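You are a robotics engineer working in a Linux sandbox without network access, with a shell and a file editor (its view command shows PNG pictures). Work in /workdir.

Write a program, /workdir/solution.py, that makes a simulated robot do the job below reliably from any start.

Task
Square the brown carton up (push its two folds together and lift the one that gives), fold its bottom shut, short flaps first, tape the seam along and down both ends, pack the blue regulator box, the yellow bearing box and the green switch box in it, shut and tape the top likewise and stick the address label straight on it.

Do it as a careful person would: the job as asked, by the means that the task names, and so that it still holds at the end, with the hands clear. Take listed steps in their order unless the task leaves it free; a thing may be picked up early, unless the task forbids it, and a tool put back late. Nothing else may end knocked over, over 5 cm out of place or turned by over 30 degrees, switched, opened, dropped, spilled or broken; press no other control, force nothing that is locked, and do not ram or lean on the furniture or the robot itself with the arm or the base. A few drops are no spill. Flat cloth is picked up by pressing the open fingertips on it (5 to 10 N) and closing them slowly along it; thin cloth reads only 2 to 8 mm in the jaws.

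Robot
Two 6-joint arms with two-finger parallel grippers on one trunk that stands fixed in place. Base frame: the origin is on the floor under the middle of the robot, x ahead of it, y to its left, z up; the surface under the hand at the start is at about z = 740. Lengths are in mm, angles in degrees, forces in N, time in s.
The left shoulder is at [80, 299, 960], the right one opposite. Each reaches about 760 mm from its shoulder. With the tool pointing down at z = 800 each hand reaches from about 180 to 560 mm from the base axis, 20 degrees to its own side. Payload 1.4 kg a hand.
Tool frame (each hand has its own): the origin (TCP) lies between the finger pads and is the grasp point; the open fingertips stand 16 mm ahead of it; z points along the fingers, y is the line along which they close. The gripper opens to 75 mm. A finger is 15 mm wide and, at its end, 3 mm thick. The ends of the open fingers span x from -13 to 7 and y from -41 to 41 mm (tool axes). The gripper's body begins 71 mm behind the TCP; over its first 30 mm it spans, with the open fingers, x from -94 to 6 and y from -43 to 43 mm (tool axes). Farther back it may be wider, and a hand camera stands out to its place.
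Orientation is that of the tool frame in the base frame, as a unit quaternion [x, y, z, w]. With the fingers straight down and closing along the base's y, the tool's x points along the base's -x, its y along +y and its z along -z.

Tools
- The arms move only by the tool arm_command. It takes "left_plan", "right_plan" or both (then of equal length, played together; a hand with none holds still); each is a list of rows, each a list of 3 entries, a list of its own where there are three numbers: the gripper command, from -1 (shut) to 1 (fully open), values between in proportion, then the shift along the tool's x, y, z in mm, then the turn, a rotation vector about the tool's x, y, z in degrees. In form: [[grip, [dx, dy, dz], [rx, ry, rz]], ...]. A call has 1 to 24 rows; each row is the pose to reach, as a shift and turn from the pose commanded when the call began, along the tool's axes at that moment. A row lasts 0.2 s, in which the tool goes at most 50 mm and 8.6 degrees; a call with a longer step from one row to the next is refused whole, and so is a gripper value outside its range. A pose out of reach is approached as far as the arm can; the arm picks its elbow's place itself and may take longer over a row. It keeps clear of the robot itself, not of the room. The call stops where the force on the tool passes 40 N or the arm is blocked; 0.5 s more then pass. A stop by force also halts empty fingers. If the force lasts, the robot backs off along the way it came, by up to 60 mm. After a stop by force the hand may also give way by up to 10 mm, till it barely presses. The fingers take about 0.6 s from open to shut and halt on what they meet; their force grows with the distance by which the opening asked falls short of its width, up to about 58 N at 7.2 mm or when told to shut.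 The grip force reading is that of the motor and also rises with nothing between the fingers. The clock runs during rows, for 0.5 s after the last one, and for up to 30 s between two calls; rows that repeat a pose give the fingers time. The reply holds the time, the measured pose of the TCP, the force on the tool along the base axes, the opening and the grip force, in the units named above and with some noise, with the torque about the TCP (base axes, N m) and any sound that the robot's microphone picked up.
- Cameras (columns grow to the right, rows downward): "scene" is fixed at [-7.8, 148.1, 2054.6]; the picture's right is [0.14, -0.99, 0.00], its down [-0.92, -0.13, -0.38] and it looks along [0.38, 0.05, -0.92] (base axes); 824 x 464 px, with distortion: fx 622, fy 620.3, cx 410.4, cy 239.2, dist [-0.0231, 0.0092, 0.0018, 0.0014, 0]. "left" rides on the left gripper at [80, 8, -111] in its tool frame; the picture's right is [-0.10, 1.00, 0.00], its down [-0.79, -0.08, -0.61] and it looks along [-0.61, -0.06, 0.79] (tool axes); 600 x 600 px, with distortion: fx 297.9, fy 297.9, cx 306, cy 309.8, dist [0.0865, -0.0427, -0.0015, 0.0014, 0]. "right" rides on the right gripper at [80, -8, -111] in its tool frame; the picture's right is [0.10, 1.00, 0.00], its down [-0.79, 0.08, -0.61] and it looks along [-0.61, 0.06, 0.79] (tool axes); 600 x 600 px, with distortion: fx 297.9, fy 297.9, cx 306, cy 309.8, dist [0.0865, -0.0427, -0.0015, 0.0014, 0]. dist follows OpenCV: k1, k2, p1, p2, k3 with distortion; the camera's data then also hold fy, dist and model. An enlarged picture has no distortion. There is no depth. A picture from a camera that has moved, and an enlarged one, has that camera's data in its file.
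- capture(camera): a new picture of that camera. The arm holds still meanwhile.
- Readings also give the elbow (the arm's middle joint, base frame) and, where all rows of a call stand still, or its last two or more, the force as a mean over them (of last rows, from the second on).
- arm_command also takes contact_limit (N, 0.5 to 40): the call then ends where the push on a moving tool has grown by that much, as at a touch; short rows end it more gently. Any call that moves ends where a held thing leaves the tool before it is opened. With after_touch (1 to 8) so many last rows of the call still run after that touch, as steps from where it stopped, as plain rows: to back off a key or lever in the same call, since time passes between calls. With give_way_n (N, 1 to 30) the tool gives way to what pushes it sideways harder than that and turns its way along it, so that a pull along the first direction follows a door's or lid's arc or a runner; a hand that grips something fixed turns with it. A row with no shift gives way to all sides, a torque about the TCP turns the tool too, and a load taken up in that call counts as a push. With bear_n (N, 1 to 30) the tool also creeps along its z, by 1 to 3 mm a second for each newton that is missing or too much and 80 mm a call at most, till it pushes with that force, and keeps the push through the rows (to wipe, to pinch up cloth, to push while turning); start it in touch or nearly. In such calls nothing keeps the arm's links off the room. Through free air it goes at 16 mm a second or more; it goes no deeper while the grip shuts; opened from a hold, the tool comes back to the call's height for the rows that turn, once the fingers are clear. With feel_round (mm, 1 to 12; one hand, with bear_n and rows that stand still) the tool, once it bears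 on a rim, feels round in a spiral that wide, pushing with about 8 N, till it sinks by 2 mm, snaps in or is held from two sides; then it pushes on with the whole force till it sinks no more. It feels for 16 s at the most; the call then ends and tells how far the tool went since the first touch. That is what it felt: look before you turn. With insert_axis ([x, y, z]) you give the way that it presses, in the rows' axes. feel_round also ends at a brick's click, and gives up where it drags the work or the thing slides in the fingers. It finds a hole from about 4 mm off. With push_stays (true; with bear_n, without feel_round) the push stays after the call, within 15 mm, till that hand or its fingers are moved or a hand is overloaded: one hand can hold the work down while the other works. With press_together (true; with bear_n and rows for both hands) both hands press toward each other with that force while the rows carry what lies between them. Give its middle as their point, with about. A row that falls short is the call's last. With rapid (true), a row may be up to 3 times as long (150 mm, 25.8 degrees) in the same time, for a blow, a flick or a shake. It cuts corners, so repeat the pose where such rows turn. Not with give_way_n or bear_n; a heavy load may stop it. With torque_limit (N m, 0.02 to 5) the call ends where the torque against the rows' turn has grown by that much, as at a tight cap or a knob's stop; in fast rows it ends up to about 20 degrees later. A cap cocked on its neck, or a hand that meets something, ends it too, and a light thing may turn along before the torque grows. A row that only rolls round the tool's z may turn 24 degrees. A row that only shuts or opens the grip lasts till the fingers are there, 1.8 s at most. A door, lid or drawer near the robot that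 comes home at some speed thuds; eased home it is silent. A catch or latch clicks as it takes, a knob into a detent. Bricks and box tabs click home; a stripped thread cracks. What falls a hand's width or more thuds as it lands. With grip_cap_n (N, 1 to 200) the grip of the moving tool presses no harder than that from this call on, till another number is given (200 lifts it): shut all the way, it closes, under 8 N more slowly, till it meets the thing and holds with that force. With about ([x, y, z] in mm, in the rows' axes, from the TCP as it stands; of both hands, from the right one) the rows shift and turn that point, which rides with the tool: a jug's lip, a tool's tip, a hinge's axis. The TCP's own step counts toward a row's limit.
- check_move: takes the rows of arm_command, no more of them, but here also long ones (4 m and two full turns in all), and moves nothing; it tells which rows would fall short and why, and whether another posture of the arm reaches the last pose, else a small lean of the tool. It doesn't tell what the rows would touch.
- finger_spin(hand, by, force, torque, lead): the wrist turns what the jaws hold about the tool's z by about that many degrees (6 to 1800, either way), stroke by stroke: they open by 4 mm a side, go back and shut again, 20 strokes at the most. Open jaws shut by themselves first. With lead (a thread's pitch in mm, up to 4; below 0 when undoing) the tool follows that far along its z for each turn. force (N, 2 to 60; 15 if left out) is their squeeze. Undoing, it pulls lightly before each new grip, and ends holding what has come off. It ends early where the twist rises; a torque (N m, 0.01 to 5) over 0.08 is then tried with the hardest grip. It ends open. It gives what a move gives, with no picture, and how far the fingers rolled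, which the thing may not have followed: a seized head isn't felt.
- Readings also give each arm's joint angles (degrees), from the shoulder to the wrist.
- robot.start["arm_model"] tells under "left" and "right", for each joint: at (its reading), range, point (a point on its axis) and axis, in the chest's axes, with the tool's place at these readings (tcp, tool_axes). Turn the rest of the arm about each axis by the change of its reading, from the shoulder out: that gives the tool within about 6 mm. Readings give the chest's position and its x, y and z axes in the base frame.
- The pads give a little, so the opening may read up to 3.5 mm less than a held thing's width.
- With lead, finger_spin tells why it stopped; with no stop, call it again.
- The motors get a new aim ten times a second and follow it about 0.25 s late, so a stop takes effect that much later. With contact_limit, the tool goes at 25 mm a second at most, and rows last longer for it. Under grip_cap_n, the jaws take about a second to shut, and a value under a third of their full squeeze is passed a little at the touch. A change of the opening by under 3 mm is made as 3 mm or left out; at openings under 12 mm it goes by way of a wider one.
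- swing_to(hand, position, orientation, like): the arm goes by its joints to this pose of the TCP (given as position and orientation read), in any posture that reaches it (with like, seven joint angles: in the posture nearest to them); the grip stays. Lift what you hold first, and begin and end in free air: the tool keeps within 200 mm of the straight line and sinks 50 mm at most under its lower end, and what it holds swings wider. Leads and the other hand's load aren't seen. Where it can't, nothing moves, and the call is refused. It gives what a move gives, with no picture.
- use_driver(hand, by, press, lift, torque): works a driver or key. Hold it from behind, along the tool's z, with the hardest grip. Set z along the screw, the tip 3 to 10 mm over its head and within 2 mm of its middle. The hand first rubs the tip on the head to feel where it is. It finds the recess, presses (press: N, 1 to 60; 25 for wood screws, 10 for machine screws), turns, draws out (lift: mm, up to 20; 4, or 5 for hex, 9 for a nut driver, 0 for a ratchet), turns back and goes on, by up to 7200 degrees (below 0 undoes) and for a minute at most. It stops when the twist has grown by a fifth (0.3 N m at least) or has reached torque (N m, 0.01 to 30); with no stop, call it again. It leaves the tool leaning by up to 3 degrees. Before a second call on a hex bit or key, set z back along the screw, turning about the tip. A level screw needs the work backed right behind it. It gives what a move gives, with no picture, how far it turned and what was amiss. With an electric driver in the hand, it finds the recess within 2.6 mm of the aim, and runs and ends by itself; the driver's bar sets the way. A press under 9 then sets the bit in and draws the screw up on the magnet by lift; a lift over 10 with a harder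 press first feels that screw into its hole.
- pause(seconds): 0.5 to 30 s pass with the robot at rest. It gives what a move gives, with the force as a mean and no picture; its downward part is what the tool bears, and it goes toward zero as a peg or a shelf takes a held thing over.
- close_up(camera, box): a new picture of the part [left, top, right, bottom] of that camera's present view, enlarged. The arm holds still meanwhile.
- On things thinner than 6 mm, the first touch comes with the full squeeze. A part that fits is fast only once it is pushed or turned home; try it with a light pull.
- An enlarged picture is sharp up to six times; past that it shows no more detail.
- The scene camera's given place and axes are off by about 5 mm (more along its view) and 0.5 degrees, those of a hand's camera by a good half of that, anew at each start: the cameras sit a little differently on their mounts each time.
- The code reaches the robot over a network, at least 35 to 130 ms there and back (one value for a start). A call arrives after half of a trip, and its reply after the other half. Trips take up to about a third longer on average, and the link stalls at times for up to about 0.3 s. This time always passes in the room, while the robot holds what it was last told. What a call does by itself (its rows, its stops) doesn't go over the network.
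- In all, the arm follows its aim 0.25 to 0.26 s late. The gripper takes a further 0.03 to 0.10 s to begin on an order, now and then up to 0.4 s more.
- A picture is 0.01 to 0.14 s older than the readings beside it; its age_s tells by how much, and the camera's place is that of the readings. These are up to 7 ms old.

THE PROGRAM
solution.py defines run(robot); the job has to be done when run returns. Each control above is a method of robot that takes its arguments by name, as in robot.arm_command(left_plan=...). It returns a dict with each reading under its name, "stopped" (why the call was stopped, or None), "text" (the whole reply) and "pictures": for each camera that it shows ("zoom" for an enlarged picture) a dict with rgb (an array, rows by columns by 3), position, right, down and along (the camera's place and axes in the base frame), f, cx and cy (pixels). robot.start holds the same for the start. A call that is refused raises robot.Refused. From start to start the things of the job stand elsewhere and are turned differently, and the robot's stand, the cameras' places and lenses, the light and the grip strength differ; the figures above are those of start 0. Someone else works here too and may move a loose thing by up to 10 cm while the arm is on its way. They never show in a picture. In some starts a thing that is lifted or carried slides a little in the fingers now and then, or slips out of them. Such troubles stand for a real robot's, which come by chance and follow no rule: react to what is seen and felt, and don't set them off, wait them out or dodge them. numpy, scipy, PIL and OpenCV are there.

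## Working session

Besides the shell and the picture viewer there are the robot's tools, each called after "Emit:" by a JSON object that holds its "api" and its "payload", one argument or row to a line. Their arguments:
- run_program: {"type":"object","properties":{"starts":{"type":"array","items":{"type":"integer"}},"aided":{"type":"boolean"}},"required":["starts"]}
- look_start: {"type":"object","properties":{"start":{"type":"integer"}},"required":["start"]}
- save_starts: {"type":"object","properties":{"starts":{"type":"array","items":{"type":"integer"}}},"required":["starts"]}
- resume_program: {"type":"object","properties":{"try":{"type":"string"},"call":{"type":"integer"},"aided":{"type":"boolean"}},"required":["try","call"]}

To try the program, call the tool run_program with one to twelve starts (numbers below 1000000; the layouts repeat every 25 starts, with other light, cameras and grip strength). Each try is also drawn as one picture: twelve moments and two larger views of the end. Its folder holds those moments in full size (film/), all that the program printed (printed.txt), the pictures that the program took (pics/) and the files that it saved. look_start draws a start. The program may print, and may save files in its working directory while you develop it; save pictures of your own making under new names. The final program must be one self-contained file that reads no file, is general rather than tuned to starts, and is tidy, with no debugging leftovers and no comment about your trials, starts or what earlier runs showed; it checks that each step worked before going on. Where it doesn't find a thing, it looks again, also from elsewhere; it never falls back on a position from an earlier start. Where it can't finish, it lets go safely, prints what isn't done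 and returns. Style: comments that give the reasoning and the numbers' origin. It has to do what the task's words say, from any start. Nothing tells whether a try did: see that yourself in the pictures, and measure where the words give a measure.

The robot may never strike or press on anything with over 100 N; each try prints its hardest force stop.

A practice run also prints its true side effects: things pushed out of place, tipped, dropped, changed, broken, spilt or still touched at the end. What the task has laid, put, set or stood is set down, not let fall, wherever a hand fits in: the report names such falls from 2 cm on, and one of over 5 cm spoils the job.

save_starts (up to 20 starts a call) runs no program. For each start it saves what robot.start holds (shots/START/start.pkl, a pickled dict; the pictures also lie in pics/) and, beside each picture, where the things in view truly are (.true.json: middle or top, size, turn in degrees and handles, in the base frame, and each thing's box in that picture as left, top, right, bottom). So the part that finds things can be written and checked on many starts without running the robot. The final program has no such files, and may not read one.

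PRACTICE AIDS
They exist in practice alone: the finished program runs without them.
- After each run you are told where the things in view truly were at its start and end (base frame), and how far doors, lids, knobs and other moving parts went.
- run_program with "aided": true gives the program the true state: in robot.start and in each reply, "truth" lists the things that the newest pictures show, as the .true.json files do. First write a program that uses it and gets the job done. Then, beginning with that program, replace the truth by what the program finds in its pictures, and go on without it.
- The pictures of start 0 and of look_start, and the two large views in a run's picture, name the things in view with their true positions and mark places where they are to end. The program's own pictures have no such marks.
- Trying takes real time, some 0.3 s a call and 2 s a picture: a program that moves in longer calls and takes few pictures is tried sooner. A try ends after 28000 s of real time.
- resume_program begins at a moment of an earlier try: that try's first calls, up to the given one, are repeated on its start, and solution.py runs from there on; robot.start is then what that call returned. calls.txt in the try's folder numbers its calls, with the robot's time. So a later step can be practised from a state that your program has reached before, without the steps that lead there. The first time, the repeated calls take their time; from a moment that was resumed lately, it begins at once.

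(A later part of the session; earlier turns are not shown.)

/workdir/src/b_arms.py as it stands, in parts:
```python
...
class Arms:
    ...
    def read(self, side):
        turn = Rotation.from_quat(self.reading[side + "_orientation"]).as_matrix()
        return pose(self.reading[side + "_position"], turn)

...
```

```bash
        on_tool = np.vstack([hand_balls(self.jaws[side]), CAMERA_BALLS, self.carried[side]])
        return np.vstack([moved_balls(tool_at(side, q), on_tool), arm_balls(side, q)])

    def move(self, speed=150, turn=35, jaws=None, wait=0, **ways):
        """Go straight through the poses given for each hand, both keeping step.

        `jaws` gives openings by hand, `wait` the seconds to stay at the end. A stop is a Setback.
        """
        ways = {side: [self.command(side, T) for T in np.reshape(way, (-1, 4, 4))]
                for side, way in ways.items()}
        rows = {side: [self.aim[side]] for side in ways}
        for i in range(max(map(len, ways.values()))):
            legs = {side: (rows[side][-1], way[min(i, len(way) - 1)]) for side, way in ways.items()}
            seconds = max(max(np.divide(gap(*leg), (speed, turn))) for leg in legs.values())
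            count = int(seconds / self.ROW) + 1
            for side, leg in legs.items():
                rows[side] += [blend(*leg, (k + 1) / count) for k in range(count)]
        self.jaws.update(jaws or {})
        self.play({side: path[1:] + path[-1:] * round(wait / self.ROW)
                   for side, path in rows.items()})

    def play(self, rows, **options):
        """Send commands row by row, in calls of the 24 rows that the robot takes at most."""
        for first in range(0, max(map(len, rows.values())), 24):
            plans = {}
            for side, path in rows.items():
                steps = [inverse(self.aim[side]) @ T for T in path[first:first + 24]]
                plans[side + "_plan"] = [[self.jaws[side] / 37.5 - 1, T[:3, 3].round(2).tolist(),
                                          turn_of(T[:3, :3]).round(3).tolist()] for T in steps]
            reply = self.call("arm_command", **plans, **options)
            fell_short = "out of reach" in reply["text"]
            for side, path in rows.items():
                # After a stop the robot takes the measured pose as its command.
                self.aim[side] = self.read(side) if reply["stopped"] else path[first:first + 24][-1]
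            if reply["stopped"] or fell_short:
                self.adrift |= set(rows)
            if reply["stopped"]:
                raise Setback(f"the arm stopped: {reply['stopped']}")

    def fingers(self, side, opening, force=None):
        """Set the jaws and give them the second they take; returns the opening reached."""
        self.jaws[side] = float(np.clip(opening, 0, 75))
        self.play({side: [self.aim[side]] * 5}, **({"grip_cap_n": force} if force else {}))
        return self.opening(side)

    def settle(self, side, T, **options):
        """Go to T and make up for what friction left of the way (8 mm with a level hand)."""
        self.move(**{side: T}, **options)
        short = T[:3, 3] - self.where(side)[:3, 3]
        if norm(short) > 2:
            self.move(**{side: pose(short) @ T}, **options)

    def route(self, side, T, others):
        """Joint angles on a way to T that keeps clear, by as few detours as will do."""
        start = self.goal(side)
        aside = [[], [raised(start, 70)], [pose((-30, 60 * SIGN[side], 130)) @ start]]
        above = [[], [raised(T, 70)], [pose((-30, 60 * SIGN[side], 130)) @ T]]
        choices = sorted(itertools.product(aside, ([], [REST[side]]), above),
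                         key=lambda vias: sum(map(len, vias)))
        blocks = list(self.blocks.values())

        def room(q):
            return clearance(self.balls(side, q), blocks, others)

        ends = [joints_for(side, end) for end in (start, T)]
        wanted = min(20, min(map(room, ends)) - 3)
        best_room, best = -np.inf, None
        for vias in choices:
            stops = [ends[0], *(joints_for(side, leaned(side, V)) for V in sum(vias, [])), ends[1]]
            stops = np.clip(stops, LOWEST, HIGHEST)
            way = [q for a, b in zip(stops, stops[1:])
                   for q in np.linspace(a, b, int(np.abs(b - a).max() / 5) + 2)[1:]]
            least = min(map(room, way))
            if least > best_room + 2:
                best_room, best = least, way
            if least >= wanted:
                break
        return best

    def travel(self, jaws=None, **goals):
        """Take the hands through free air, by their joints and round what is in the way."""
        self.jaws.update(jaws or {})
        ways = {}
        for side, T in goals.items():
            mate = other(side)
            there = joints_for(mate, goals[mate]) if mate in goals else self.true_joints(mate)
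            ways[side] = [tool_at(side, q) for q in self.route(side, T, self.balls(mate, there))]
        self.move(speed=230, turn=42, **ways)
        for side in self.adrift & set(goals):
            # swing_to is the one absolute command, so it makes the aim known again.
            aim = self.aim[side]
            self.call("swing_to", hand=side, position=aim[:3, 3].tolist(),
                      orientation=Rotation.from_matrix(aim[:3, :3]).as_quat().tolist(),
                      like=list(self.reading[side + "_joint angles"]))
            self.adrift.remove(side)

    def rest(self, *sides):
        sides = [side for side in sides or SIDES
                 if side in self.adrift or max(gap(self.goal(side), REST[side])) > 15]
        if sides:
            self.travel(**{side: REST[side] for side in sides})
E
cat > src/c_vision.py <<'E'


# ---------------------------------------------------------------------------- pictures

class Calibration:
    """How far the cameras' given places and the joints' readings are off.

    Each camera has a shift and a turn, and each arm six joint offsets. The spreads are those of
    the robot's description: 5 mm and 0.5 degrees for the scene camera, a good half of that for
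    a hand's, and a few degrees at the tool.
    """

    SLOTS = {"scene": np.arange(6), "left": np.arange(6, 18), "right": np.arange(18, 30)}
    SPREAD = np.array([6] * 3 + [0.5] * 3 + ([4] * 3 + [0.3] * 3 + [1.5] * 3 + [2] * 3) * 2)

    def __init__(self):
        self.values = np.zeros(30)
        self.certainty = np.diag(1 / self.SPREAD ** 2)  # the inverse of the covariance
        self.grey = {}  # the table's colour in each camera

    def offsets(self, side):
        return self.values[self.SLOTS[side][6:]]

    def correction(self, side, q, offsets=None):
        """The motion that takes the tool from where it is read to where it is."""
        offsets = self.offsets(side) if offsets is None else offsets
        return tool_at(side, q + offsets) @ inverse(tool_at(side, q))


# Colours by a = ln(R / B) and b = ln(G / sqrt(R B)), both less the table's, and by brightness as
# a share of the table's. a and b hardly change with light or shade. Measured (a, b): board
# (0.55, 0.06), tape (1.05, 0.12), wooden furniture (0.5, -0.04), red (0.95, -0.38),
# yellow (1.1, 0.37), green (-0.12, 0.4), blue (-0.85, 0). Each ramp lies between neighbours.
COLOURS = {
    "board": lambda a, b, light: ramp(a, 0.14, 0.42) * ramp(abs(b - 0.11 * a), 0.085, 0.05),
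    "tape": lambda a, b, light: ramp(a, 0.7, 0.9) * ramp(abs(b - 0.11 * a), 0.14, 0.09),
    "red": lambda a, b, light: ramp(-b, 0.12, 0.26) * ramp(a, 0.2, 0.4),
    "yellow": lambda a, b, light: ramp(b - 0.11 * a, 0.05, 0.14) * ramp(a, 0.25, 0.55),
    "green": lambda a, b, light: ramp(b, 0.1, 0.28) * ramp(a, 0.3, 0.1),
    "blue": lambda a, b, light: ramp(-a, 0.2, 0.55),
    "pale": lambda a, b, light: ramp(light, 0.5, 0.95) * ramp(abs(a), 0.42, 0.14),
}


def sample(image, pixels):
    """Values between pixels; nan outside the picture."""
    grid = np.nan_to_num(pixels, nan=-9).astype(np.float32).reshape(-1, pixels.shape[-2], 2)
    values = cv2.remap(image, grid, None, cv2.INTER_LINEAR, borderValue=(np.nan,) * 3)
    return values.reshape(pixels.shape[:-1] + image.shape[2:])


class View:
    """One picture, with its camera's data and with the robot's own parts marked as hidden."""

    def __init__(self, camera, picture, arms):
        self.camera, self.calibration = camera, arms.calibration
        self.rgb = picture["rgb"]
        self.given = pose(picture["position"],
                          np.column_stack([picture[k] for k in ("right", "down", "along")]))
        self.focal = np.array([picture["f"], picture.get("fy", picture["f"])])
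        self.centre = np.array([picture["cx"], picture["cy"]])
        self.lens = picture.get("dist", np.zeros(5))
        self.maps = {}
        if camera in SIDES:
            self.joints, self.tool = arms.read_joints(camera), arms.read(camera)
        balls = both(lambda side: arms.balls(side, arms.true_joints(side)))
        self.own = np.zeros((0, 4))
        if camera in SIDES:
            fingers = moved_balls(arms.where(camera), hand_balls(arms.opening(camera)))
            self.own, balls[camera] = fingers, arm_balls(camera, arms.true_joints(camera))
        self.behind_arms = self.covered_by(np.vstack(list(balls.values())))
        self.behind_fingers = self.covered_by(self.own)

    def place(self, values=None):
        """The camera's true pose, by the calibration or by other values for it."""
        values = self.calibration.values if values is None else values
        mine = values[Calibration.SLOTS[self.camera]]
        if self.camera == "scene":
            return pose(self.given[:3, 3] + mine[:3], rot_by(mine[3:]) @ self.given[:3, :3])
        return (self.calibration.correction(self.camera, self.joints, mine[6:])
                @ self.given @ pose(mine[:3], rot_by(mine[3:6])))

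    def project(self, points, place=None):
        local = at(inverse(self.place() if place is None else place), points)
        x, y = np.moveaxis(local[..., :2] / np.maximum(local[..., 2:], 1), -1, 0)
        k1, k2, p1, p2, k3 = self.lens
        # Past the picture's corners (r2 = 2.2) the lens polynomial folds back.
        r2 = np.where(x * x + y * y < 2.2, x * x + y * y, np.nan)
        k = 1 + r2 * (k1 + r2 * (k2 + r2 * k3))
        bent = [x * k + 2 * p1 * x * y + p2 * (r2 + 2 * x * x),
                y * k + 2 * p2 * x * y + p1 * (r2 + 2 * y * y)]
        return np.stack(bent, -1) * self.focal + self.centre

    def covered_by(self, balls):
        """A coarse mask of the pixels whose rays meet any of the balls, grown by 5 mm."""
        rows, columns = self.rgb.shape[:2]
        v, u = np.mgrid[3:rows:6, 3:columns:6]
        flat = (np.stack([u, v], -1) - self.centre) / self.focal
        centres = at(inverse(self.place()), balls[:, :3])
        along = unit(np.dstack([flat, np.ones(u.shape)])) @ centres.T
        hit = (along > 0) & ((centres ** 2).sum(1) - along ** 2 < (balls[:, 3] + 5) ** 2)
        return hit.any(-1).astype(np.uint8)

    def full_size(self, mask):
        return cv2.resize(mask, self.rgb.shape[1::-1], interpolation=cv2.INTER_NEAREST) > 0

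    def table_colour(self):
        """The median of the brighter, greyer pixels on the table ahead of the robot."""
        x, y = np.mgrid[330:680:10, -300:500:10]
        image = self.rgb.astype(np.float32)
        image[self.full_size(self.behind_arms | self.behind_fingers)] = np.nan
        seen = sample(image, self.project(np.dstack([x, y, np.full(x.shape, TABLE)])))
        seen = seen[np.isfinite(seen).all(-1)] + 4
        if len(seen) < 100:
            raise Setback(f"the {self.camera} camera does not see the table")
        seen = seen[seen.mean(1) > 0.6 * np.percentile(seen.mean(1), 75)]
        warmth = np.log(seen[:, 0] / seen[:, 2])
        return np.median(seen[abs(warmth - np.percentile(warmth, 20)) < 0.12], axis=0)

    def map(self, colour):
        """Per pixel: how much it is of this colour (nan where hidden), and its brightness."""
        if colour not in self.maps:
            if self.camera not in self.calibration.grey:
                self.calibration.grey[self.camera] = self.table_colour()
            grey = self.calibration.grey[self.camera].astype(np.float32)
            even = (cv2.GaussianBlur(self.rgb.astype(np.float32), (0, 0), 0.7) + 4) / grey
            r, g, b = cv2.split(np.log(even))
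            light = even.mean(-1)
            # The green share is the noisier of the two.
            share = COLOURS[colour](r - b, cv2.GaussianBlur(g - (r + b) / 2, (0, 0), 1), light)
            # The balls are too coarse for the camera's own fingers; those are dark and grey.
            dull = cv2.GaussianBlur((light < 0.55) * (np.hypot(r - b, r - g) < 0.33) * 1.0,
                                    (0, 0), 1.5) > 0.4
            share[self.full_size(self.behind_arms) | dull & self.full_size(self.behind_fingers)] = np.nan
            self.maps = {colour: np.dstack([share, light]).astype(np.float32)}
        return self.maps[colour]


def fingertips(views):
    """The pixels of one hand's two open fingertips, each with the point that it shows.

    They tie the camera to the fingers. The brightest of several pictures has only them dark.
    """
    view = views[0]
    light = cv2.GaussianBlur(np.max([v.rgb.mean(-1) for v in views], axis=0), (0, 0), 0.6)
    found = []
    for tip in ((5, 39.5, 16), (5, -39.5, 16)):
        u, v = view.project(at(view.tool, tip), view.given).astype(int)
        window = light[v - 25:v + 35, u - 30:u + 30]
        bright, dark = np.median(window[:10]), np.percentile(window, 10)
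        parts = cv2.connectedComponents((window < (bright + dark) / 2).astype(np.uint8))[1]
        if bright > 1.8 * dark and parts[-1].any():
            rows, columns = np.nonzero(parts == np.bincount(parts[-1])[1:].argmax() + 1)
            top = rows.min()
            if top > 3:
                found.append((tip, (u - 30 + columns[rows <= top + 2].mean(), v - 25.5 + top)))
    return found


# ---------------------------------------------------------------------------- fitting outlines
# A model gives its flat faces, as an array (faces, 4 corners, 3), for a vector of values whose
# first three are x, y and yaw.

def edge_points(faces, spacing):
    """Points along the faces' edges, as the numbers of two corners and the share between them."""
    first = np.arange(faces.size // 3)
    second = first // 4 * 4 + (first + 1) % 4
    corners = faces.reshape(-1, 3)
    counts = np.maximum(norm(corners[first] - corners[second]) // spacing, 1).astype(int)
    share = np.concatenate([(np.arange(n) + 0.5) / n for n in counts])
    return np.repeat(first, counts), np.repeat(second, counts), share[:, None]


def outline(faces, a, b, share, eye, focal):
    """Which edge points lie on the outline as seen from `eye`, and the way out from each."""
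    corners = faces.reshape(-1, 3)
    rays = corners[a] * (1 - share) + corners[b] * share - eye
    across = unit(np.cross(rays, corners[b] - corners[a])) * norm(rays)[:, None] / focal
    sides = np.cross(faces - eye, np.roll(faces, -1, axis=1) - eye)
    sides *= np.sign(np.einsum("fk,fk->f", sides[:, 0], faces[:, 2] - eye))[:, None, None]

    def covered(pixels):
        return (np.einsum("nk,fek->nfe", rays + pixels * across, sides) > 0).all(2).any(1)

    # Slivers and slits a few pixels wide are lost in the blur.
    near, far = [np.array([covered(-px), covered(px)]) for px in (2, 6)]
    on = (near[0] != near[1]) & (near == far).all(0)
    return on, across * np.where(near[0], 1, -1)[:, None]


def find_edges(image, pixels, normals, reach):
    """How far out along each normal the colour ends; nan where it does not, and which were hidden."""
    steps = np.arange(-reach - 5, reach + 6)
    lines = sample(image, pixels[:, None] + steps[:, None] * normals[:, None])
    share, light = lines[..., 0], lines[..., 1]
    n = 2 * reach + 1
    fall = sum(share[:, 5 - k:5 - k + n] - share[:, 5 + k:5 + k + n] for k in (2, 3, 4)) / 3
    fall = np.nan_to_num(fall, nan=-1)
    best = (fall - 0.3 * np.abs(steps[5:-5]) / max(reach, 8)).argmax(1)
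    row, window = np.arange(len(best))[:, None], best[:, None] + np.arange(1, 10)
    share, light = share[row, window], light[row, window]
    # Against a dark ground the colour bleeds outward, so brightness has a say in the last pixel.
    inside = np.minimum(share / np.maximum(share[:, :3].max(1), 0.3)[:, None], 1)
    inside *= ramp(light / light[:, :3].min(1)[:, None], 0.3, 0.8)
    first = inside[:, :4].argmax(1)
    offset = steps[best + 1] - 0.5 + first + (inside * (np.arange(9) >= first[:, None])).sum(1)
    hidden = np.isnan(lines[:, reach:reach + 11, 0]).any(1)
    return np.where(fall[row[:, 0], best] > 0.5, offset, np.nan), hidden


def absorb(slopes, misses, weights, normals):
    """One view's normal equations. The whole view may be off by 1.5 pixels, which is allowed for."""
    A = np.c_[slopes, normals]
    H, g = A.T @ (A * weights[:, None]), A.T @ (misses * weights)
    K = H[:-2, -2:] @ np.linalg.inv(H[-2:, -2:] + np.eye(2) / 1.5 ** 2)
    return H[:-2, :-2] - K @ H[-2:, :-2], g[:-2] - K @ g[-2:]


def fit(model, guess, views, reaches=(25, 15, 8, 4, 3), calibrate=False):
    """Move the model till its outline lies on the colour's edges, sought ever less far (mm).

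    Returns the values, and the share of the outline in sight that agrees. With `calibrate`, the
    calibration is fitted along with the model, and kept if the outline agrees.
    """
    calibration = views[0].calibration
    n = len(guess)
    start = np.r_[guess, calibration.values]
    prior = np.zeros((n + 30, n + 30))
    prior[:n, :n], prior[n:, n:] = np.diag(1.0 / np.square(model.spread)), calibration.certainty
    tips = []
    for side in SIDES if calibrate else ():
        own = [view for view in views if view.camera == side]
        tips += [(own[0], *tip) for tip in fingertips(own)] if own else []
    free = n + 30 if calibrate else n
    state = start.copy()
    nudges = np.eye(n + 30) * 0.05
    for reach in np.repeat(reaches, 2):
        faces = model.faces(state[:n])
        a, b, share = edge_points(faces, model.spacing)
        corners = np.array([faces] + [model.faces((state + d)[:n]) for d in nudges[:n]])
        corners = corners.reshape(n + 1, -1, 3)
        points = corners[:, a] * (1 - share) + corners[:, b] * share
        H, g = prior.copy(), prior @ (start - state)
        agreeing = in_sight = 0
        for view in views:
            place = view.place(state[n:])
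            on, outward = outline(faces, a, b, share, place[:3, 3], view.focal[0])
            on &= np.isfinite(view.project(points[0] + outward, place) + view.project(points[0], place))[:, 0]
            if not on.any():
                continue
            pixels = view.project(points[:, on], place)
            along = view.project(points[0, on] + unit(corners[0, b] - corners[0, a])[on], place)
            normals = unit(np.nan_to_num(along - pixels[0])[:, ::-1] * (1, -1))
            step = view.project(points[0, on] + outward[on], place) - pixels[0]
            normals *= np.sign((normals * step).sum(1))[:, None]
            per_mm = view.focal[0] / norm(points[0, on] - place[:3, 3])
            far = int(np.clip(reach * np.median(per_mm), 4, 60))
            misses, hidden = find_edges(view.map(model.colour), pixels[0], normals, far)
            agreeing += (np.abs(misses[~hidden]) < 1.5 + 2.5 * per_mm[~hidden]).sum()
            in_sight += (~hidden).sum()
            slopes = np.zeros((len(misses), n + 30))
            slopes[:, :n] = ((pixels[1:] - pixels[0]) * normals).sum(-1).T / 0.05
            for i in n + Calibration.SLOTS[view.camera] if calibrate else ():
                moved = view.project(points[0, on], view.place((state + nudges[i])[n:]))
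                slopes[:, i] = ((moved - pixels[0]) * normals).sum(-1) / 0.05
            good = np.isfinite(misses + slopes.sum(1))
            weights = 1 / (3 ** 2 * (1 + (misses[good] / (0.4 * far)) ** 2))
            view_H, view_g = absorb(slopes[good], misses[good], weights, normals[good])
            H, g = H + view_H, g + view_g
        for view, tip, pixel in tips:
            def seen(values):
                mount = values[Calibration.SLOTS[view.camera]]
                return view.project(at(view.tool, tip), view.given @ pose(mount[:3], rot_by(mount[3:6])))
            slopes = np.array([seen((state + d)[n:]) - seen(state[n:]) for d in nudges]) / 0.05
            H, g = H + slopes @ slopes.T, g + slopes @ (pixel - seen(state[n:]))
        state[:free] += np.linalg.solve(H[:free, :free], g[:free])
    # The few points added count against a fit that rests on very little.
    support = agreeing / (in_sight + 8)
    if calibrate and support >= model.enough:
        calibration.values = state[n:]
        calibration.certainty = H[n:, n:] - H[n:, :n] @ np.linalg.solve(H[:n, :n], H[:n, n:])
    return state[:n], support


def search(model, guess, views, radius, turn):
    """The three best places for the model within a radius and a turn, by the colour it covers."""
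    points, signs = model.probes(np.r_[0, 0, 0, guess[3:]])
    grid = np.arange(-radius, radius + 1, model.spacing)
    shifts = np.array(list(itertools.product(grid, grid, [0])))
    shifts = shifts[norm(shifts) <= radius]
    places, scores = [], []
    for yaw in guess[2] + np.arange(-turn, turn + 1, 10):
        cloud = at(spot(*guess[:2], yaw, 0), points) + shifts[:, None]
        scores.append(sum(np.nansum(sample(view.map(model.colour), view.project(cloud))[..., 0]
                                    * signs, axis=1) for view in views))
        places.append(np.c_[guess[:2] + shifts[:, :2], np.full(len(shifts), yaw)])
    places, scores = np.vstack(places), np.concatenate(scores)
    for _ in range(3):
        best = places[scores.argmax()]
        yield np.r_[best, guess[3:]]
        scores[norm(places - best) < 2.5 * model.spacing] = -np.inf


def locate(model, guess, views, radius=130, turn=40, trust=True):
    """The model's values and their support: from the guess if that fits well, else by a search."""
    guess = np.asarray(guess, float)
    best = fit(model, guess, views) if trust else (guess, 0)
    if best[1] < model.plenty:
        for start in search(model, guess, views, radius, turn):
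            best = max(best, fit(model, start, views), key=lambda result: result[1])
            if best[1] >= model.plenty:
                break
    return best
E
cat > src/d_things.py <<'E'


# ---------------------------------------------------------------------------- the things

def rectangle(x0, x1, y0, y1, z0, z1=None):
    """A face that is level along x and goes from height z0 at y0 to z1 at y1."""
    z1 = z0 if z1 is None else z1
    return [(x0, y0, z0), (x1, y0, z0), (x1, y1, z1), (x0, y1, z1)]


def cuboid(centre, size):
    square = np.array(rectangle(-1, 1, -1, 1, 1))
    sides = [np.roll(square * (1, 1, s), k, axis=1) for k in range(3) for s in (1, -1)]
    return np.array(sides) * size / 2 + centre


def face_points(faces, shares=(0.15, 0.5, 0.85)):
    weights = [((1 - u) * (1 - v), u * (1 - v), u * v, (1 - u) * v) for u in shares for v in shares]
    return (np.array(weights) @ faces).reshape(-1, 3)


class Thing:
    """A rigid thing on a level surface. `values` holds its x, y and yaw as last seen."""

    spacing = 8  # mm between the points on its outline
    spread = (40, 40, 20)  # how far its values may be from a guess
    enough, plenty = 0.5, 0.7  # shares of the outline that have to agree, and that end a search

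    def __init__(self, name, colour, local, height, values):
        self.name, self.colour, self.local, self.height = name, colour, np.array(local), height
        self.values = np.array(values, float)

    @property
    def frame(self):
        return spot(*self.values[:3], self.height)

    def faces(self, values):
        return at(spot(*values[:3], self.height), self.local)

    def probes(self, values):
        """Points that should show the colour (+1) or should not (-1)."""
        points = face_points(self.faces(values))
        return points, np.ones(len(points))

    def block(self):
        """A box round the thing, as its pose and half sizes."""
        corners = at(inverse(self.frame), self.faces(self.values)).reshape(-1, 3)
        low, high = corners.min(0), corners.max(0)
        return self.frame @ pose((low + high) / 2), (high - low) / 2


class Box(Thing):
    spacing = 6
    enough, plenty = 0.4, 0.6  # the stickers leave little colour at the ends

    def __init__(self, name, size):
        self.size = np.array(size)
        super().__init__(name, name.split()[0], cuboid(0, self.size), TABLE + size[2] / 2, (0, 0, 0))

    def probes(self, values):
        points = face_points(self.faces(values), (0.08, 0.92))
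        return points, np.ones(len(points))


class Gun(Thing):
    """The tape gun on its side: x to its nose, z up. Its red hub and handle are what is sought."""

    ROLLER = np.array([141.5, -50.5, 0])  # the pressing roller's middle; its radius is 12
    WEIGHT, MASS_CENTRE = 4.7, (20, 0, 0)
    BALLS = np.array([(-135, -17, 0, 22), (-95, -17, 0, 22), (-55, -17, 0, 22), (39, 9.5, 0, 60),
                      (105, -25, 0, 30), (138, -45, 0, 30)])

    def __init__(self):
        rim = [(39 + 36 * cosd(a), 9.5 + 36 * sind(a), 24) for a in np.arange(0, 390, 15)]
        hub = [[(39, 9.5, 24), *rim[i:i + 3]] for i in range(0, 24, 2)]
        handle = cuboid((-87, -17, 0), np.array([131, 20, 34]))
        super().__init__("tape gun", "red", [*hub, *handle], TABLE + 29, (0, 0, 0))

    def block(self):
        return self.frame, np.array([154, 63, 29])


class Label(Thing):
    """The label, x along it. On its dark feeder, the end toward -x stands out by 30 mm."""

    LENGTH, WIDTH, FEEDER = 114, 76, 75
    enough, plenty = 0.4, 0.55  # the free end does not stand out from the table

    def __init__(self, height=TABLE + FEEDER):
        super().__init__("label", "pale", [rectangle(-57, 57, -38, 38, 0)], height, (0, 0, 0))

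    def probes(self, values):
        ring = [(x, y, 0) for x in range(-20, 71, 18) for y in (-48, 48)]
        ring += [(70, y, 0) for y in range(-36, 37, 18)]
        inside = face_points(self.local, (0.04, 0.35, 0.65, 0.96))
        signs = np.r_[np.ones(len(inside)), -np.ones(len(ring))]
        return at(spot(*values[:3], self.height), np.vstack([inside, ring])), signs

    def block(self):
        return self.frame @ pose((14, 0, -37)), np.array([72, 60, 38])


# The carton, measured in the pictures: its creases run round 240 x 170, the board is 3 thick, the
# long walls are 102 high and the end walls 94, and all flaps are 85 long.
LONG, WIDE, FLAP = 240, 170, 85
HALF_LENGTH, HALF_WIDTH, HALF_HEIGHT = 123.5, 88, 52.5  # outside, when shut
FLAPS = ("near", "far", "left", "right")


class FlatCarton(Thing):
    """The flat carton. Its frame lies under the middle of the lower long wall, x along the tube.

    That wall ends at the left fold (y = 120); the right fold is at y = -290.
    """

    spacing = 12
    enough, plenty = 0.6, 0.8

    def __init__(self):
        faces = [rectangle(-51, 51, -290, -50, 13), rectangle(-47, 47, -50, 120, 13, 7.5)]
        for s in (1, -1):
            faces += [rectangle(51 * s, 136 * s, -287, -53, 13),
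                      rectangle(47 * s, 132 * s, -47, 117, 13, 7.5),
                      rectangle(51 * s, 136 * s, -47, 117, 3)]
        super().__init__("carton", "board", faces, TABLE, (0, 0, 0))


class Carton(Thing):
    """The opened carton. Values: x, y, yaw, the angle of its corners and those of four flaps.

    Standing, its frame lies on the upper flaps as they will be when shut, y along the seam, and
    the flaps are the upper ones. Lying, it is that of the flat carton, and they are those toward
    the robot. Flap angles count from upright (0) to shut (90).
    """

    spacing = 12
    enough, plenty = 0.55, 0.75

    def __init__(self, values, lying=False, other_end=0, taped=False):
        self.name, self.colour, self.values = "carton", "board", np.array(values, float)
        self.lying, self.other_end = lying, other_end
        self.height = TABLE if lying else TABLE + HALF_HEIGHT + (HALF_HEIGHT if other_end else 136)
        # Tape makes it rigid; without it the corners are soft.
        corners = 1 if taped or other_end else 30 if lying else 8
        self.spread = (40, 40, 20, corners) + ((1, 1, 1, 1) if taped else (20, 20, 6, 6))

    def angle(self, flap):
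        return self.values[4 + FLAPS.index(flap)]

    @staticmethod
    def walls(corner):
        """Each wall's middle, the way in from it, and its half width and half height."""
        across = np.array([sind(corner), -cosd(corner), 0])
        inward = np.cross(across, Z)
        return {"near": (-across * WIDE / 2, X, LONG / 2, 51), "far": (across * WIDE / 2, -X, LONG / 2, 51),
                "left": (Y * LONG / 2, inward, WIDE / 2, 47),
                "right": (-Y * LONG / 2, -inward, WIDE / 2, 47)}

    def tube(self, values):
        """The pose of the tube's middle; z points to the working end."""
        if self.lying:
            middle = (0, -WIDE / 2 * cosd(values[3]), 3 + WIDE / 2 * sind(values[3]))
            return spot(*values[:3]) @ pose(middle, rot(Y, -90))
        return spot(*values[:3], self.height - HALF_HEIGHT)

    def faces(self, values):
        faces = []
        for (middle, inward, half, high), angle in zip(self.walls(values[3]).values(), values[4:]):
            side = np.cross(inward, Z)
            outer, edge = middle - 2.5 * inward, (half + 2) * side
            faces.append([outer + u * edge + v * high * Z for u, v in ((-1, -1), (1, -1), (1, 1), (-1, 1))])
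            for up, a in ((Z, angle), (-Z, self.other_end)):
                crease, edge = middle - 1.5 * inward + high * up, (half - 2) * side
                flap = FLAP * (sind(a) * inward + cosd(a) * up)
                faces.append([crease - edge, crease + edge, crease + edge + flap, crease - edge + flap])
        return at(self.tube(values), faces)

    def crease(self, flap):
        """The middle of an upper flap's crease, and the level way in from it."""
        middle, inward, _, high = self.walls(self.values[3])[flap]
        tube = self.tube(self.values)
        return at(tube, middle - 1.5 * inward + high * Z), tube[:3, :3] @ inward
E
cat > dev/core.py <<'E'
import glob
exec(''.join(open(f).read() for f in sorted(glob.glob('/workdir/src/[a-d]_*.py'))),globals())
np.set_printoptions(precision=1,suppress=True,linewidth=170)
class Fake:
    class Refused(Exception): pass
    def __init__(s,r): s.start=r
def draw(view,model,values,col=(0,0,255),im=None):
    im=view.rgb[...,::-1].copy() if im is None else im
    f=model.faces(values); a,b,sh=edge_points(f,4); on,_=outline(f,a,b,sh,view.place()[:3,3],view.focal[0]); c=f.reshape(-1,3)
    for p in view.project((c[a]*(1-sh)+c[b]*sh)[on]):
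        if np.isfinite(p).all(): cv2.circle(im,tuple(np.round(p*4).astype(int)),4,col,-1,cv2.LINE_AA,2)
    return im
def shade(view,colour,im):
    m=view.map(colour)[...,0]; im[np.isnan(m)]=im[np.isnan(m)]*.6+np.array([70,0,0]); return im
def sheet(ims,cols,w,fn='/workdir/tmp/m.png'):
    T=[cv2.resize(i,(w,int(i.shape[0]*w/i.shape[1])),interpolation=cv2.INTER_AREA) for i in ims]; R=[]
    for j in range(0,len(T),cols):
        row=T[j:j+cols]; h=max(len(t) for t in row); row=np.hstack([np.pad(t,((0,h-len(t)),(0,0),(0,0))) for t in row]); R.append(np.pad(row,((0,0),(0,cols*w-row.shape[1]),(0,0))))
    cv2.imwrite(fn,np.vstack(R))
E
cat > dev/t_fit.py <<'E'
from core import *
import pickle,time
for run,truth in (('008_start0',(455,175,0)),('008_start11',(449,219,17))):
    cal=Calibration(); views=[]
    for f in sorted(glob.glob(f'/workdir/runs/{run}/s*_ca[lr]*.pkl')):
        d=pickle.load(open(f,'rb')); c=dict(d['cam'],rgb=cv2.imread(f[:-3]+'png')[...,::-1]); arms=Arms(Fake(d['r']),cal)
        k='scene' if 'carton' in f else min(SIDES,key=lambda k:norm(c['position']-d['r'][k+'_position'])); views.append(View(k,c,arms))
    m=FlatCarton(); t=time.process_time()
    x,s=locate(m,(430,150,0),views[:1],200,50,False); print(x,s,time.process_time()-t,cal.grey)
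    for sub in (views[:1]+views[1:15:2]+views[15::2],views[:1]+views[2:15:2]+views[16::2],views):
        cal.values[:]=0; cal.certainty=np.diag(1/cal.SPREAD**2); t=time.process_time()
        y,s=fit(m,x,sub,(40,25,15,8,4,3),True); print(y,truth,round(s,2),round(time.process_time()-t,1)); print('   ',cal.values[:6],cal.values[6:18],cal.values[18:])
        for k in SIDES:
            print('     ',k,*[(lambda T:at(cal.correction(k,joints_for(k,T))@T,FINGERTIP)-at(T,FINGERTIP))(pose((430,SIGN[k]*100,z),R)) for z,R in ((760,DOWN),(900,DOWN@rot(X,-SIGN[k]*40)),(1000,flat) if (flat:=rot(X,-SIGN[k]*75)@DOWN) is not None else 0)])
sheet([shade(v,'board',draw(v,m,y)) for v in views[:3]+views[-3:]],3,600)
for k in SIDES: print(joints_for(k,REST[k]))
E
cd dev; python3 t_fit.py
```

```text
  File "/workdir/dev/t_fit.py", line 14
    print('     ',k,*[(lambda T:at(cal.correction(k,joints_for(k,T))@T,FINGERTIP)-at(T,FINGERTIP))(pose((430,SIGN[k]*100,z),R)) for z,R in ((760,DOWN),(900,DOWN@rot(X,-SIGN[k]*40)),(1000,flat) if (flat:=rot(X,-SIGN[k]*75)@DOWN) is not None else 0)])
                                                                                                                                                                                                     ^^^^^^^^^^^^^^^^^^^^^^^^^^^^^
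SyntaxError: assignment expression cannot be used in a comprehension iterable expression
```

```bash
cd /workdir/dev; python3 - <<'E'
s=open('t_fit.py').read()
s=s.replace("(1000,flat) if (flat:=rot(X,-SIGN[k]*75)@DOWN) is not None else 0","(1000,rot(X,-SIGN[k]*75)@DOWN)").replace("DOWN@rot(X,-SIGN[k]*40)","rot(X,-SIGN[k]*40)@DOWN")
open('t_fit.py','w').write(s)
E
OMP_NUM_THREADS=1 python3 t_fit.py
```

```text
[463.1 175.5  -0.6] 0.73224043715847 0.5358934369999999 {'scene': array([152. , 153.3, 149.1], dtype=float32)}
[457.6 169.2  -1.1] (455, 175, 0) 0.94 4.4
    [-2.9 -0.  10.5 -0.1  0.2 -0.5] [ 2.9 -0.2  0.5 -0.1  0.2  0.2  0.9 -0.8  0.7 -1.9  0.2 -0.1] [-2.2  1.3  4.6  0.1  0.3  0.3 -2.5  0.6 -0.4  2.5 -2.2  2.1]
      left [ 3.1 -8.7  2.2] [ 0.9 -6.7  2.2] [-2.4 -6.1  1.8]
      right [ -3.8 -12.5   0.1] [ -0.2 -11.8   3.9] [  3.8 -15.1   6.2]
[457.7 165.3  -1.3] (455, 175, 0) 0.94 4.3
    [-2.9 -0.8 10.4 -0.1  0.2 -0.8] [ 3.1 -0.3  0.5 -0.2  0.1  0.1  1.5 -1.   1.3 -2.6  0.2  0.1] [-1.3  1.6  5.2  0.1  0.2  0.2 -2.7  0.5 -0.4  2.8 -2.2  1.8]
      left [  1.2 -12.3   1.5] [ -1.3 -10.2   1.3] [-5.3 -9.6  0.7]
      right [ -4.3 -14.4   0.8] [ -0.7 -13.3   4.4] [  3.7 -16.4   6.6]
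[457.3 165.7  -1.3] (455, 175, 0) 0.95 6.3
    [-3.1 -0.7 10.5 -0.1  0.2 -0.8] [ 2.9 -0.4  0.6 -0.2  0.2  0.2  1.4 -1.   1.1 -2.3  0.2  0.2] [-2.1  1.4  5.3  0.2  0.2  0.3 -2.6  0.1 -0.   2.6 -2.2  2. ]
      left [  1.4 -11.9   2. ] [-1.  -9.8  1.9] [-4.8 -9.1  1.5]
      right [ -4.6 -14.2   2.3] [ -1.6 -13.2   5.5] [  2.4 -16.2   7.6]
[449.6 225.5  17.1] 0.6708074534161491 0.3772716140000014 {'scene': array([141.6, 127.9, 114. ], dtype=float32)}
[440.5 224.6  17.8] (449, 219, 17) 0.89 3.3
    [-1.3  0.4 -5.9 -0.1  0.4  0.7] [ 0.8  0.3  0.8 -0.1 -0.1 -0.1 -0.7 -1.   1.3  0.4  0.3 -1.5] [ 1.4  2.7 -3.3 -0.3 -0.2 -0.2  0.2  0.5 -0.7  0.7 -1.5 -0.4]
      left [-2.8  9.3  3. ] [-3.7  7.6  0.1] [-2.8  5.6 -0.9]
      right [-3.5  4.7 -0.5] [-1.9  4.2  2.2] [-1.1  1.9  3.5]
[442.7 222.1  17.3] (449, 219, 17) 0.88 3.5
    [-1.  -0.2 -6.  -0.2  0.3  0.2] [ 1.5  0.1  0.6 -0.2 -0.3 -0.1 -0.3 -1.1  1.5  0.1  0.5 -1.4] [ 1.3  4.1 -1.4 -0.3 -0.2 -0.1  0.1  0.3 -0.7  0.8 -1.4 -0.3]
      left [-3.7  6.9  2.6] [-4.8  5.2 -0.6] [-4.2  3.  -1.8]
      right [-2.9  4.   0.9] [-1.8  3.4  3.3] [-1.2  1.3  4.4]
[440.8 224.3  17.8] (449, 219, 17) 0.88 5.4
    [-1.3  0.4 -5.9 -0.1  0.4  0.6] [ 1.4  0.4  0.7 -0.2 -0.3 -0.1 -0.6 -1.3  1.7  0.1  0.5 -1.3] [ 1.6  2.6 -2.2 -0.3 -0.3 -0.2  0.3  0.5 -0.9  1.  -1.4 -0.3]
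      left [-3.3  9.1  3.2] [-4.5  7.3 -0.1] [-3.9  5.1 -1.3]
      right [-3.5  5.5  0.3] [-2.1  4.9  3. ] [-1.2  2.6  4.3]
[  4.1   2.6  91.8  77.8  71.5 -66.7]
[  4.1   2.6  91.8  77.8  71.5 -66.7]
```

```bash
cd /workdir; cut -c1-190 runs/063_start0/log.txt | sed 's/body  brown c//' | head -75; python3 - <<'E'
import json,numpy as np
for i in range(25):
    T={}
    for c in ('scene','left','right'): T.update({t['name']:t for t in json.load(open(f'shots/{i}/pics/000_{c}.true.json'))['things']})
    print(i,*[f"{n[0]}{np.array(t['centre'][:2],int).tolist()}" for n,t in T.items() if n.endswith('box') or 'label' in n or 'gun' in n],end=' | ' if i%2==0 else '\n')
E
```

```text
resumed from /workdir/runs/062_start0/states.pkl 430
     [348.0, -43.0, 792.0]90/98.0 bbf=90 lbf=90 rbf=90 btf=1 ftf=0 ltf=89 rtf=91 bw=90 lw=90 rw=90
434 on: r p[356.7 -40.6 940.5] e[19.8 22.  56. ] r[10.5 -8.3 -0.7] F[0.9 0.7 7.6] o0.0
     [348.0, -43.0, 792.0]90/98.0 bbf=90 lbf=90 btf=1 ftf=2 ltf=89 rtf=91 bw=90 lw=90 rw=90
436 40: r p[406.5 -33.2 922.3] e[27.2 23.8 62.8] r[  9.8 -10.2  -0.7] F[-3.2 -1.6  9.9] o0.0
     [348.0, -43.0, 792.0]90/98.0 bbf=90 lbf=90 btf=1 ftf=36 ltf=89 rtf=91 bw=90 lw=90 rw=90
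438 90: r p[429.9 -35.2 846.7] e[37.3 26.6 55.4] r[  8.  -10.3  -0.9] F[-2.1 -1.9  8.3] o0.0
     [331.0, -49.0, 792.0]90/96.0 bbf=90 lbf=90 btf=1 ftf=90 ltf=91 rtf=91 bw=90 lw=90 rw=90
     [331.0, -49.0, 792.0]90/96.0 bbf=90 btf=1 ftf=47 ltf=90 rtf=91 bw=90 lw=90 rw=90
446 on: l p[506.1 -33.1 928.7] e[ 30.8 -19.3  66.6] r[ -7.9 -10.2   1.1] F[0.  0.4 7.7] o0.0
     [331.0, -49.0, 792.0]90/96.0 bbf=90 lbf=90 btf=1 ftf=53 ltf=90 rtf=91 bw=90 lw=90 rw=90
448 40: l p[463.1 -37.5 917.8] e[ 38.5 -23.6  62.4] r[ -8.9 -10.7   1.7] F[ 3.8 -1.2  7.2] o0.0
     [331.0, -49.0, 792.0]90/96.0 bbf=90 lbf=90 btf=31 ftf=47 ltf=90 rtf=91 bw=90 lw=90 rw=90
450 90: l p[433.7 -37.7 861.4] e[ 48.6 -31.   66.7] r[-10.2 -12.3   2.8] F[1.2 2.5 9.6] o0.0
     [322.0, -51.0, 792.0]90/97.0 bbf=90 btf=78 ftf=64 ltf=89 rtf=91 bw=90 lw=90 rw=90
MARK long call 456 t 721.8
     [319.0, -50.0, 792.0]90/96.0 bbf=90 lbf=90 btf=39 ftf=47 ltf=89 rtf=91 bw=90 lw=90 rw=90
[[  1.   -0.1   0.  405. ]
 [  0.1   1.    0.  -41. ]
 [  0.    0.    1.  844. ]
 [  0.    0.    0.    1. ]]
461 clamped: l p[381.1  89.1 827.4] e[-5.2 15.6 -7.7] r[3.2 1.5 1.5] F[-2.1  5.   2.1] o0.0 | r p[ 408.8 -169.3  826.3] e[ 4.1 -9.4 -1.7] r[-2.  -0.6 -1.3] F[ 1.2 -2.   0.1] o0.0
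462 slid: l p[379.5  75.1 827. ] e[ -8.2  18.3 -11.6] r[3.8 1.9 0.8] F[-6.8  6.   0.9] o0.0 | r p[ 446.8 -176.2  822. ] e[  3.3 -11.1  -2.7] r[-2.7 -0.7 -1.6] F[-4.  -1.7  0.6] o0.0
     [335.0, -72.0, 792.0]90/104.0 bbf=90 lbf=90 btf=39 ftf=47 ltf=89 rtf=91 bw=90 lw=90 rw=90
[[  1.   -0.2   0.  418.9]
 [  0.2   1.    0.  -51.1]
 [  0.    0.    1.  844. ]
 [  0.    0.    0.    1. ]]
469 on: l p[402.2  38.6 907.4] e[ 1.5 -0.1  6.2] r[-0.8 -0.6  0.5] F[-0.3  2.6  2.1] o74.7
     [335.0, -72.0, 792.0]90/104.0 bbf=90 lbf=90 btf=44 ftf=48 ltf=89 rtf=91 bw=90 lw=90 rw=90
[ 5.6 83.8 49.1]
474 shut: l p[395.2  41.7 855.2] e[ 47.4 -41.7  63.2] r[-11.6 -11.3  -0.1] F[-0.4  1.4 23.9] o55.2
     [335.0, -72.0, 792.0]90/104.0 bbf=90 lbf=90 btf=90 ftf=90 ltf=90 rtf=91 bw=90 lw=90 rw=90
[-0.9 90.5 -3.9]
479 grip: r p[ 413.5 -427.2  764.4] e[ 5.5 -0.9  5.9] r[ 0.1 -1.1 -0.1] F[-1.4  0.6  3.3] o22.0
     [335.0, -72.0, 792.0]90/104.0 bbf=90 lbf=90 btf=90 ftf=90 ltf=90 rtf=91 bw=90 lw=90 rw=90
gun true-read [ -4.1  -0.9 -12.3]
MARK ready call 484 t 762.4
485 near: r p[ 477.9 -275.7  964.5] e[ -5.2  -1.2 -31.5] r[ 0.4  7.2 -0.3] F[1.1 0.1 0. ] o22.0
      roller [   6.8 -164.7  -57.2  -11.4   -4.5    0.1]
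   !! 486 heard: rip
486 touch: r p[ 470.5 -250.8  960.6] e[  7.5 -35.7 -24.9] r[-7.2  2.4 -7.8] F[ 1.8 -4.7 -3.5] o22.0
      roller [   4.9 -136.8  -60.4  -12.    -4.3   -0.1]
   !! 487 heard: snap, rip, rip
487 up: r p[ 465.5 -231.9 1044.9] e[ -3.5  -0.6 -43. ] r[-0.2  7.8  0.1] F[-0.1  0.  -7.3] o22.0
      roller [   3.2 -105.    29.2  -16.3   -5.7   -3.6]
   !! 488 heard: rip, rip
489 over: r p[ 428.4  -99.2 1044.6] e[ 2.8 -0.9 15.6] r[ 2.9 -2.1 -0.7] F[-2.1 -4.1  0. ] o22.0
      roller [ -1.7 -34.8  11.    5.2  -3.2   0.6]
     [335.0, -72.0, 792.0]90/104.0 bbf=90 lbf=90 btf=90 ftf=90 ltf=91 rtf=91 bw=90 lw=90 rw=90
   !! 493 heard: rip, rip
493 end: r p[ 396.1   29.9 1043.9] e[ 2.2 -2.1 14.3] r[ 3.4 -1.7 -0.6] F[-2.3 -4.1  0.4] o22.0
      roller [-0.7 96.5 10.2  5.7 -3.6  0.4]
   !! 494 heard: rip
494 edge: r p[ 385.2   68.  1034.3] e[ -2.9  -2.  -19.4] r[-1.5  2.1  0.8] F[-1.1 -4.8 -4.6] o22.0
      roller [ -6.8 136.3   0.6   5.6  -2.2  -0.7]
   !! 495 heard: snap
495 cut: r p[ 386.8   71.7 1021.5] e[ -1.7  -1.7 -17. ] r[-2.9  2.6  0.6] F[-0.7 -0.9 -0.8] o22.0
      roller [ -3.4 139.9 -12.2   5.5  -2.5  -0.3]
496 cut: r p[ 386.6   70.6 1019.8] e[0.6 1.3 5.1] r[1.9 0.2 0.3] F[-0.6  0.7  3.3] o22.0
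      roller [ -3.3 139.1 -13.9   5.5  -2.6  -0.4]
497 cut: r p[ 385.8   71.3 1018.4] e[ 3.   7.6 27. ] r[ 6.1 -2.2  0.1] F[-0.8  0.   5.6] o22.0
      roller [ -3.9 138.3 -15.4   6.   -2.7  -0.5]
498 off: r p[ 427.4  -80.4 1106.7] e[ -0.5   0.1 -37.7] r[-4.7  5.3  0.3] F[ 0.6  2.2 -3.9] o22.0
      roller [ 6.2  0.5 75.2  0.1 -4.6 -0.1]
     [335.0, -73.0, 792.0]90/104.0 bbf=90 lbf=90 btf=90 ftf=90 ltf=91 rtf=91 bw=90 lw=90 rw=90
MARK stroke1 call 505 t 809.0
0 b[582, 418] y[358, 490] g[677, 339] a[690, -60] r[499, -246] | 1 b[467, 409] y[567, 297] g[505, 523] a[685, -66] r[430, -204]
2 b[379, 483] y[663, 393] g[616, 486] a[740, -10] r[549, -196] | 3 b[434, 361] y[611, 244] g[613, 419] a[640, -60] r[449, -246] l[666, -60]
4 b[514, 395] y[368, 415] g[628, 382] a[640, -60] r[449, -246] l[666, -60] | 5 b[516, 361] y[360, 398] g[626, 281] a[640, -60] r[449, -246] l[666, -60]
6 b[288, 390] y[583, 482] g[434, 479] a[673, -89] r[447, -203] | 7 b[384, 498] y[699, 312] g[715, 176] a[740, -10] r[549, -196]
8 b[488, 485] y[688, 211] g[622, 488] a[740, -60] r[549, -246] | 9 b[307, 490] y[430, 336] g[608, 316] a[640, -60] r[449, -246] l[666, -60]
10 b[449, 550] y[328, 417] g[583, 416] a[690, -10] r[499, -196] | 11 b[662, 455] y[572, 426] g[678, 338] a[737, -72] r[505, -223]
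12 b[617, 525] y[675, 432] g[410, 519] a[725, -22] r[499, -168] | 13 b[299, 330] y[342, 458] g[424, 339] a[725, -47] r[409, -246]
14 b[294, 389] y[452, 474] g[540, 398] a[686, -78] r[420, -239] | 15 b[413, 441] y[657, 326] g[611, 522] a[726, -35] r[472, -173]
16 b[698, 502] y[546, 391] g[712, 397] a[740, -10] r[549, -196] | 17 b[553, 502] y[620, 359] g[710, 410] a[754, -70]
18 b[560, 21] y[629, -133] g[689, -35] a[403, -506] l[426, -519] r[189, -545] | 19 b[438, 477] y[539, 416] g[656, 438] a[740, 0] r[486, -162]
20 b[323, 453] y[486, 378] g[597, 474] a[646, -55] r[452, -246] l[672, -58] | 21 b[385, 535] y[634, 413] g[631, 235] a[690, 40] r[499, -146]
22 b[451, 342] y[476, 521] g[633, 328] a[765, -57] r[536, -214] | 23 b[408, 494] y[472, 391] g[538, 320] a[752, -72] r[456, -226]
24 b[536, 518] y[525, 385] g[692, 131] a[781, -52] | 
```

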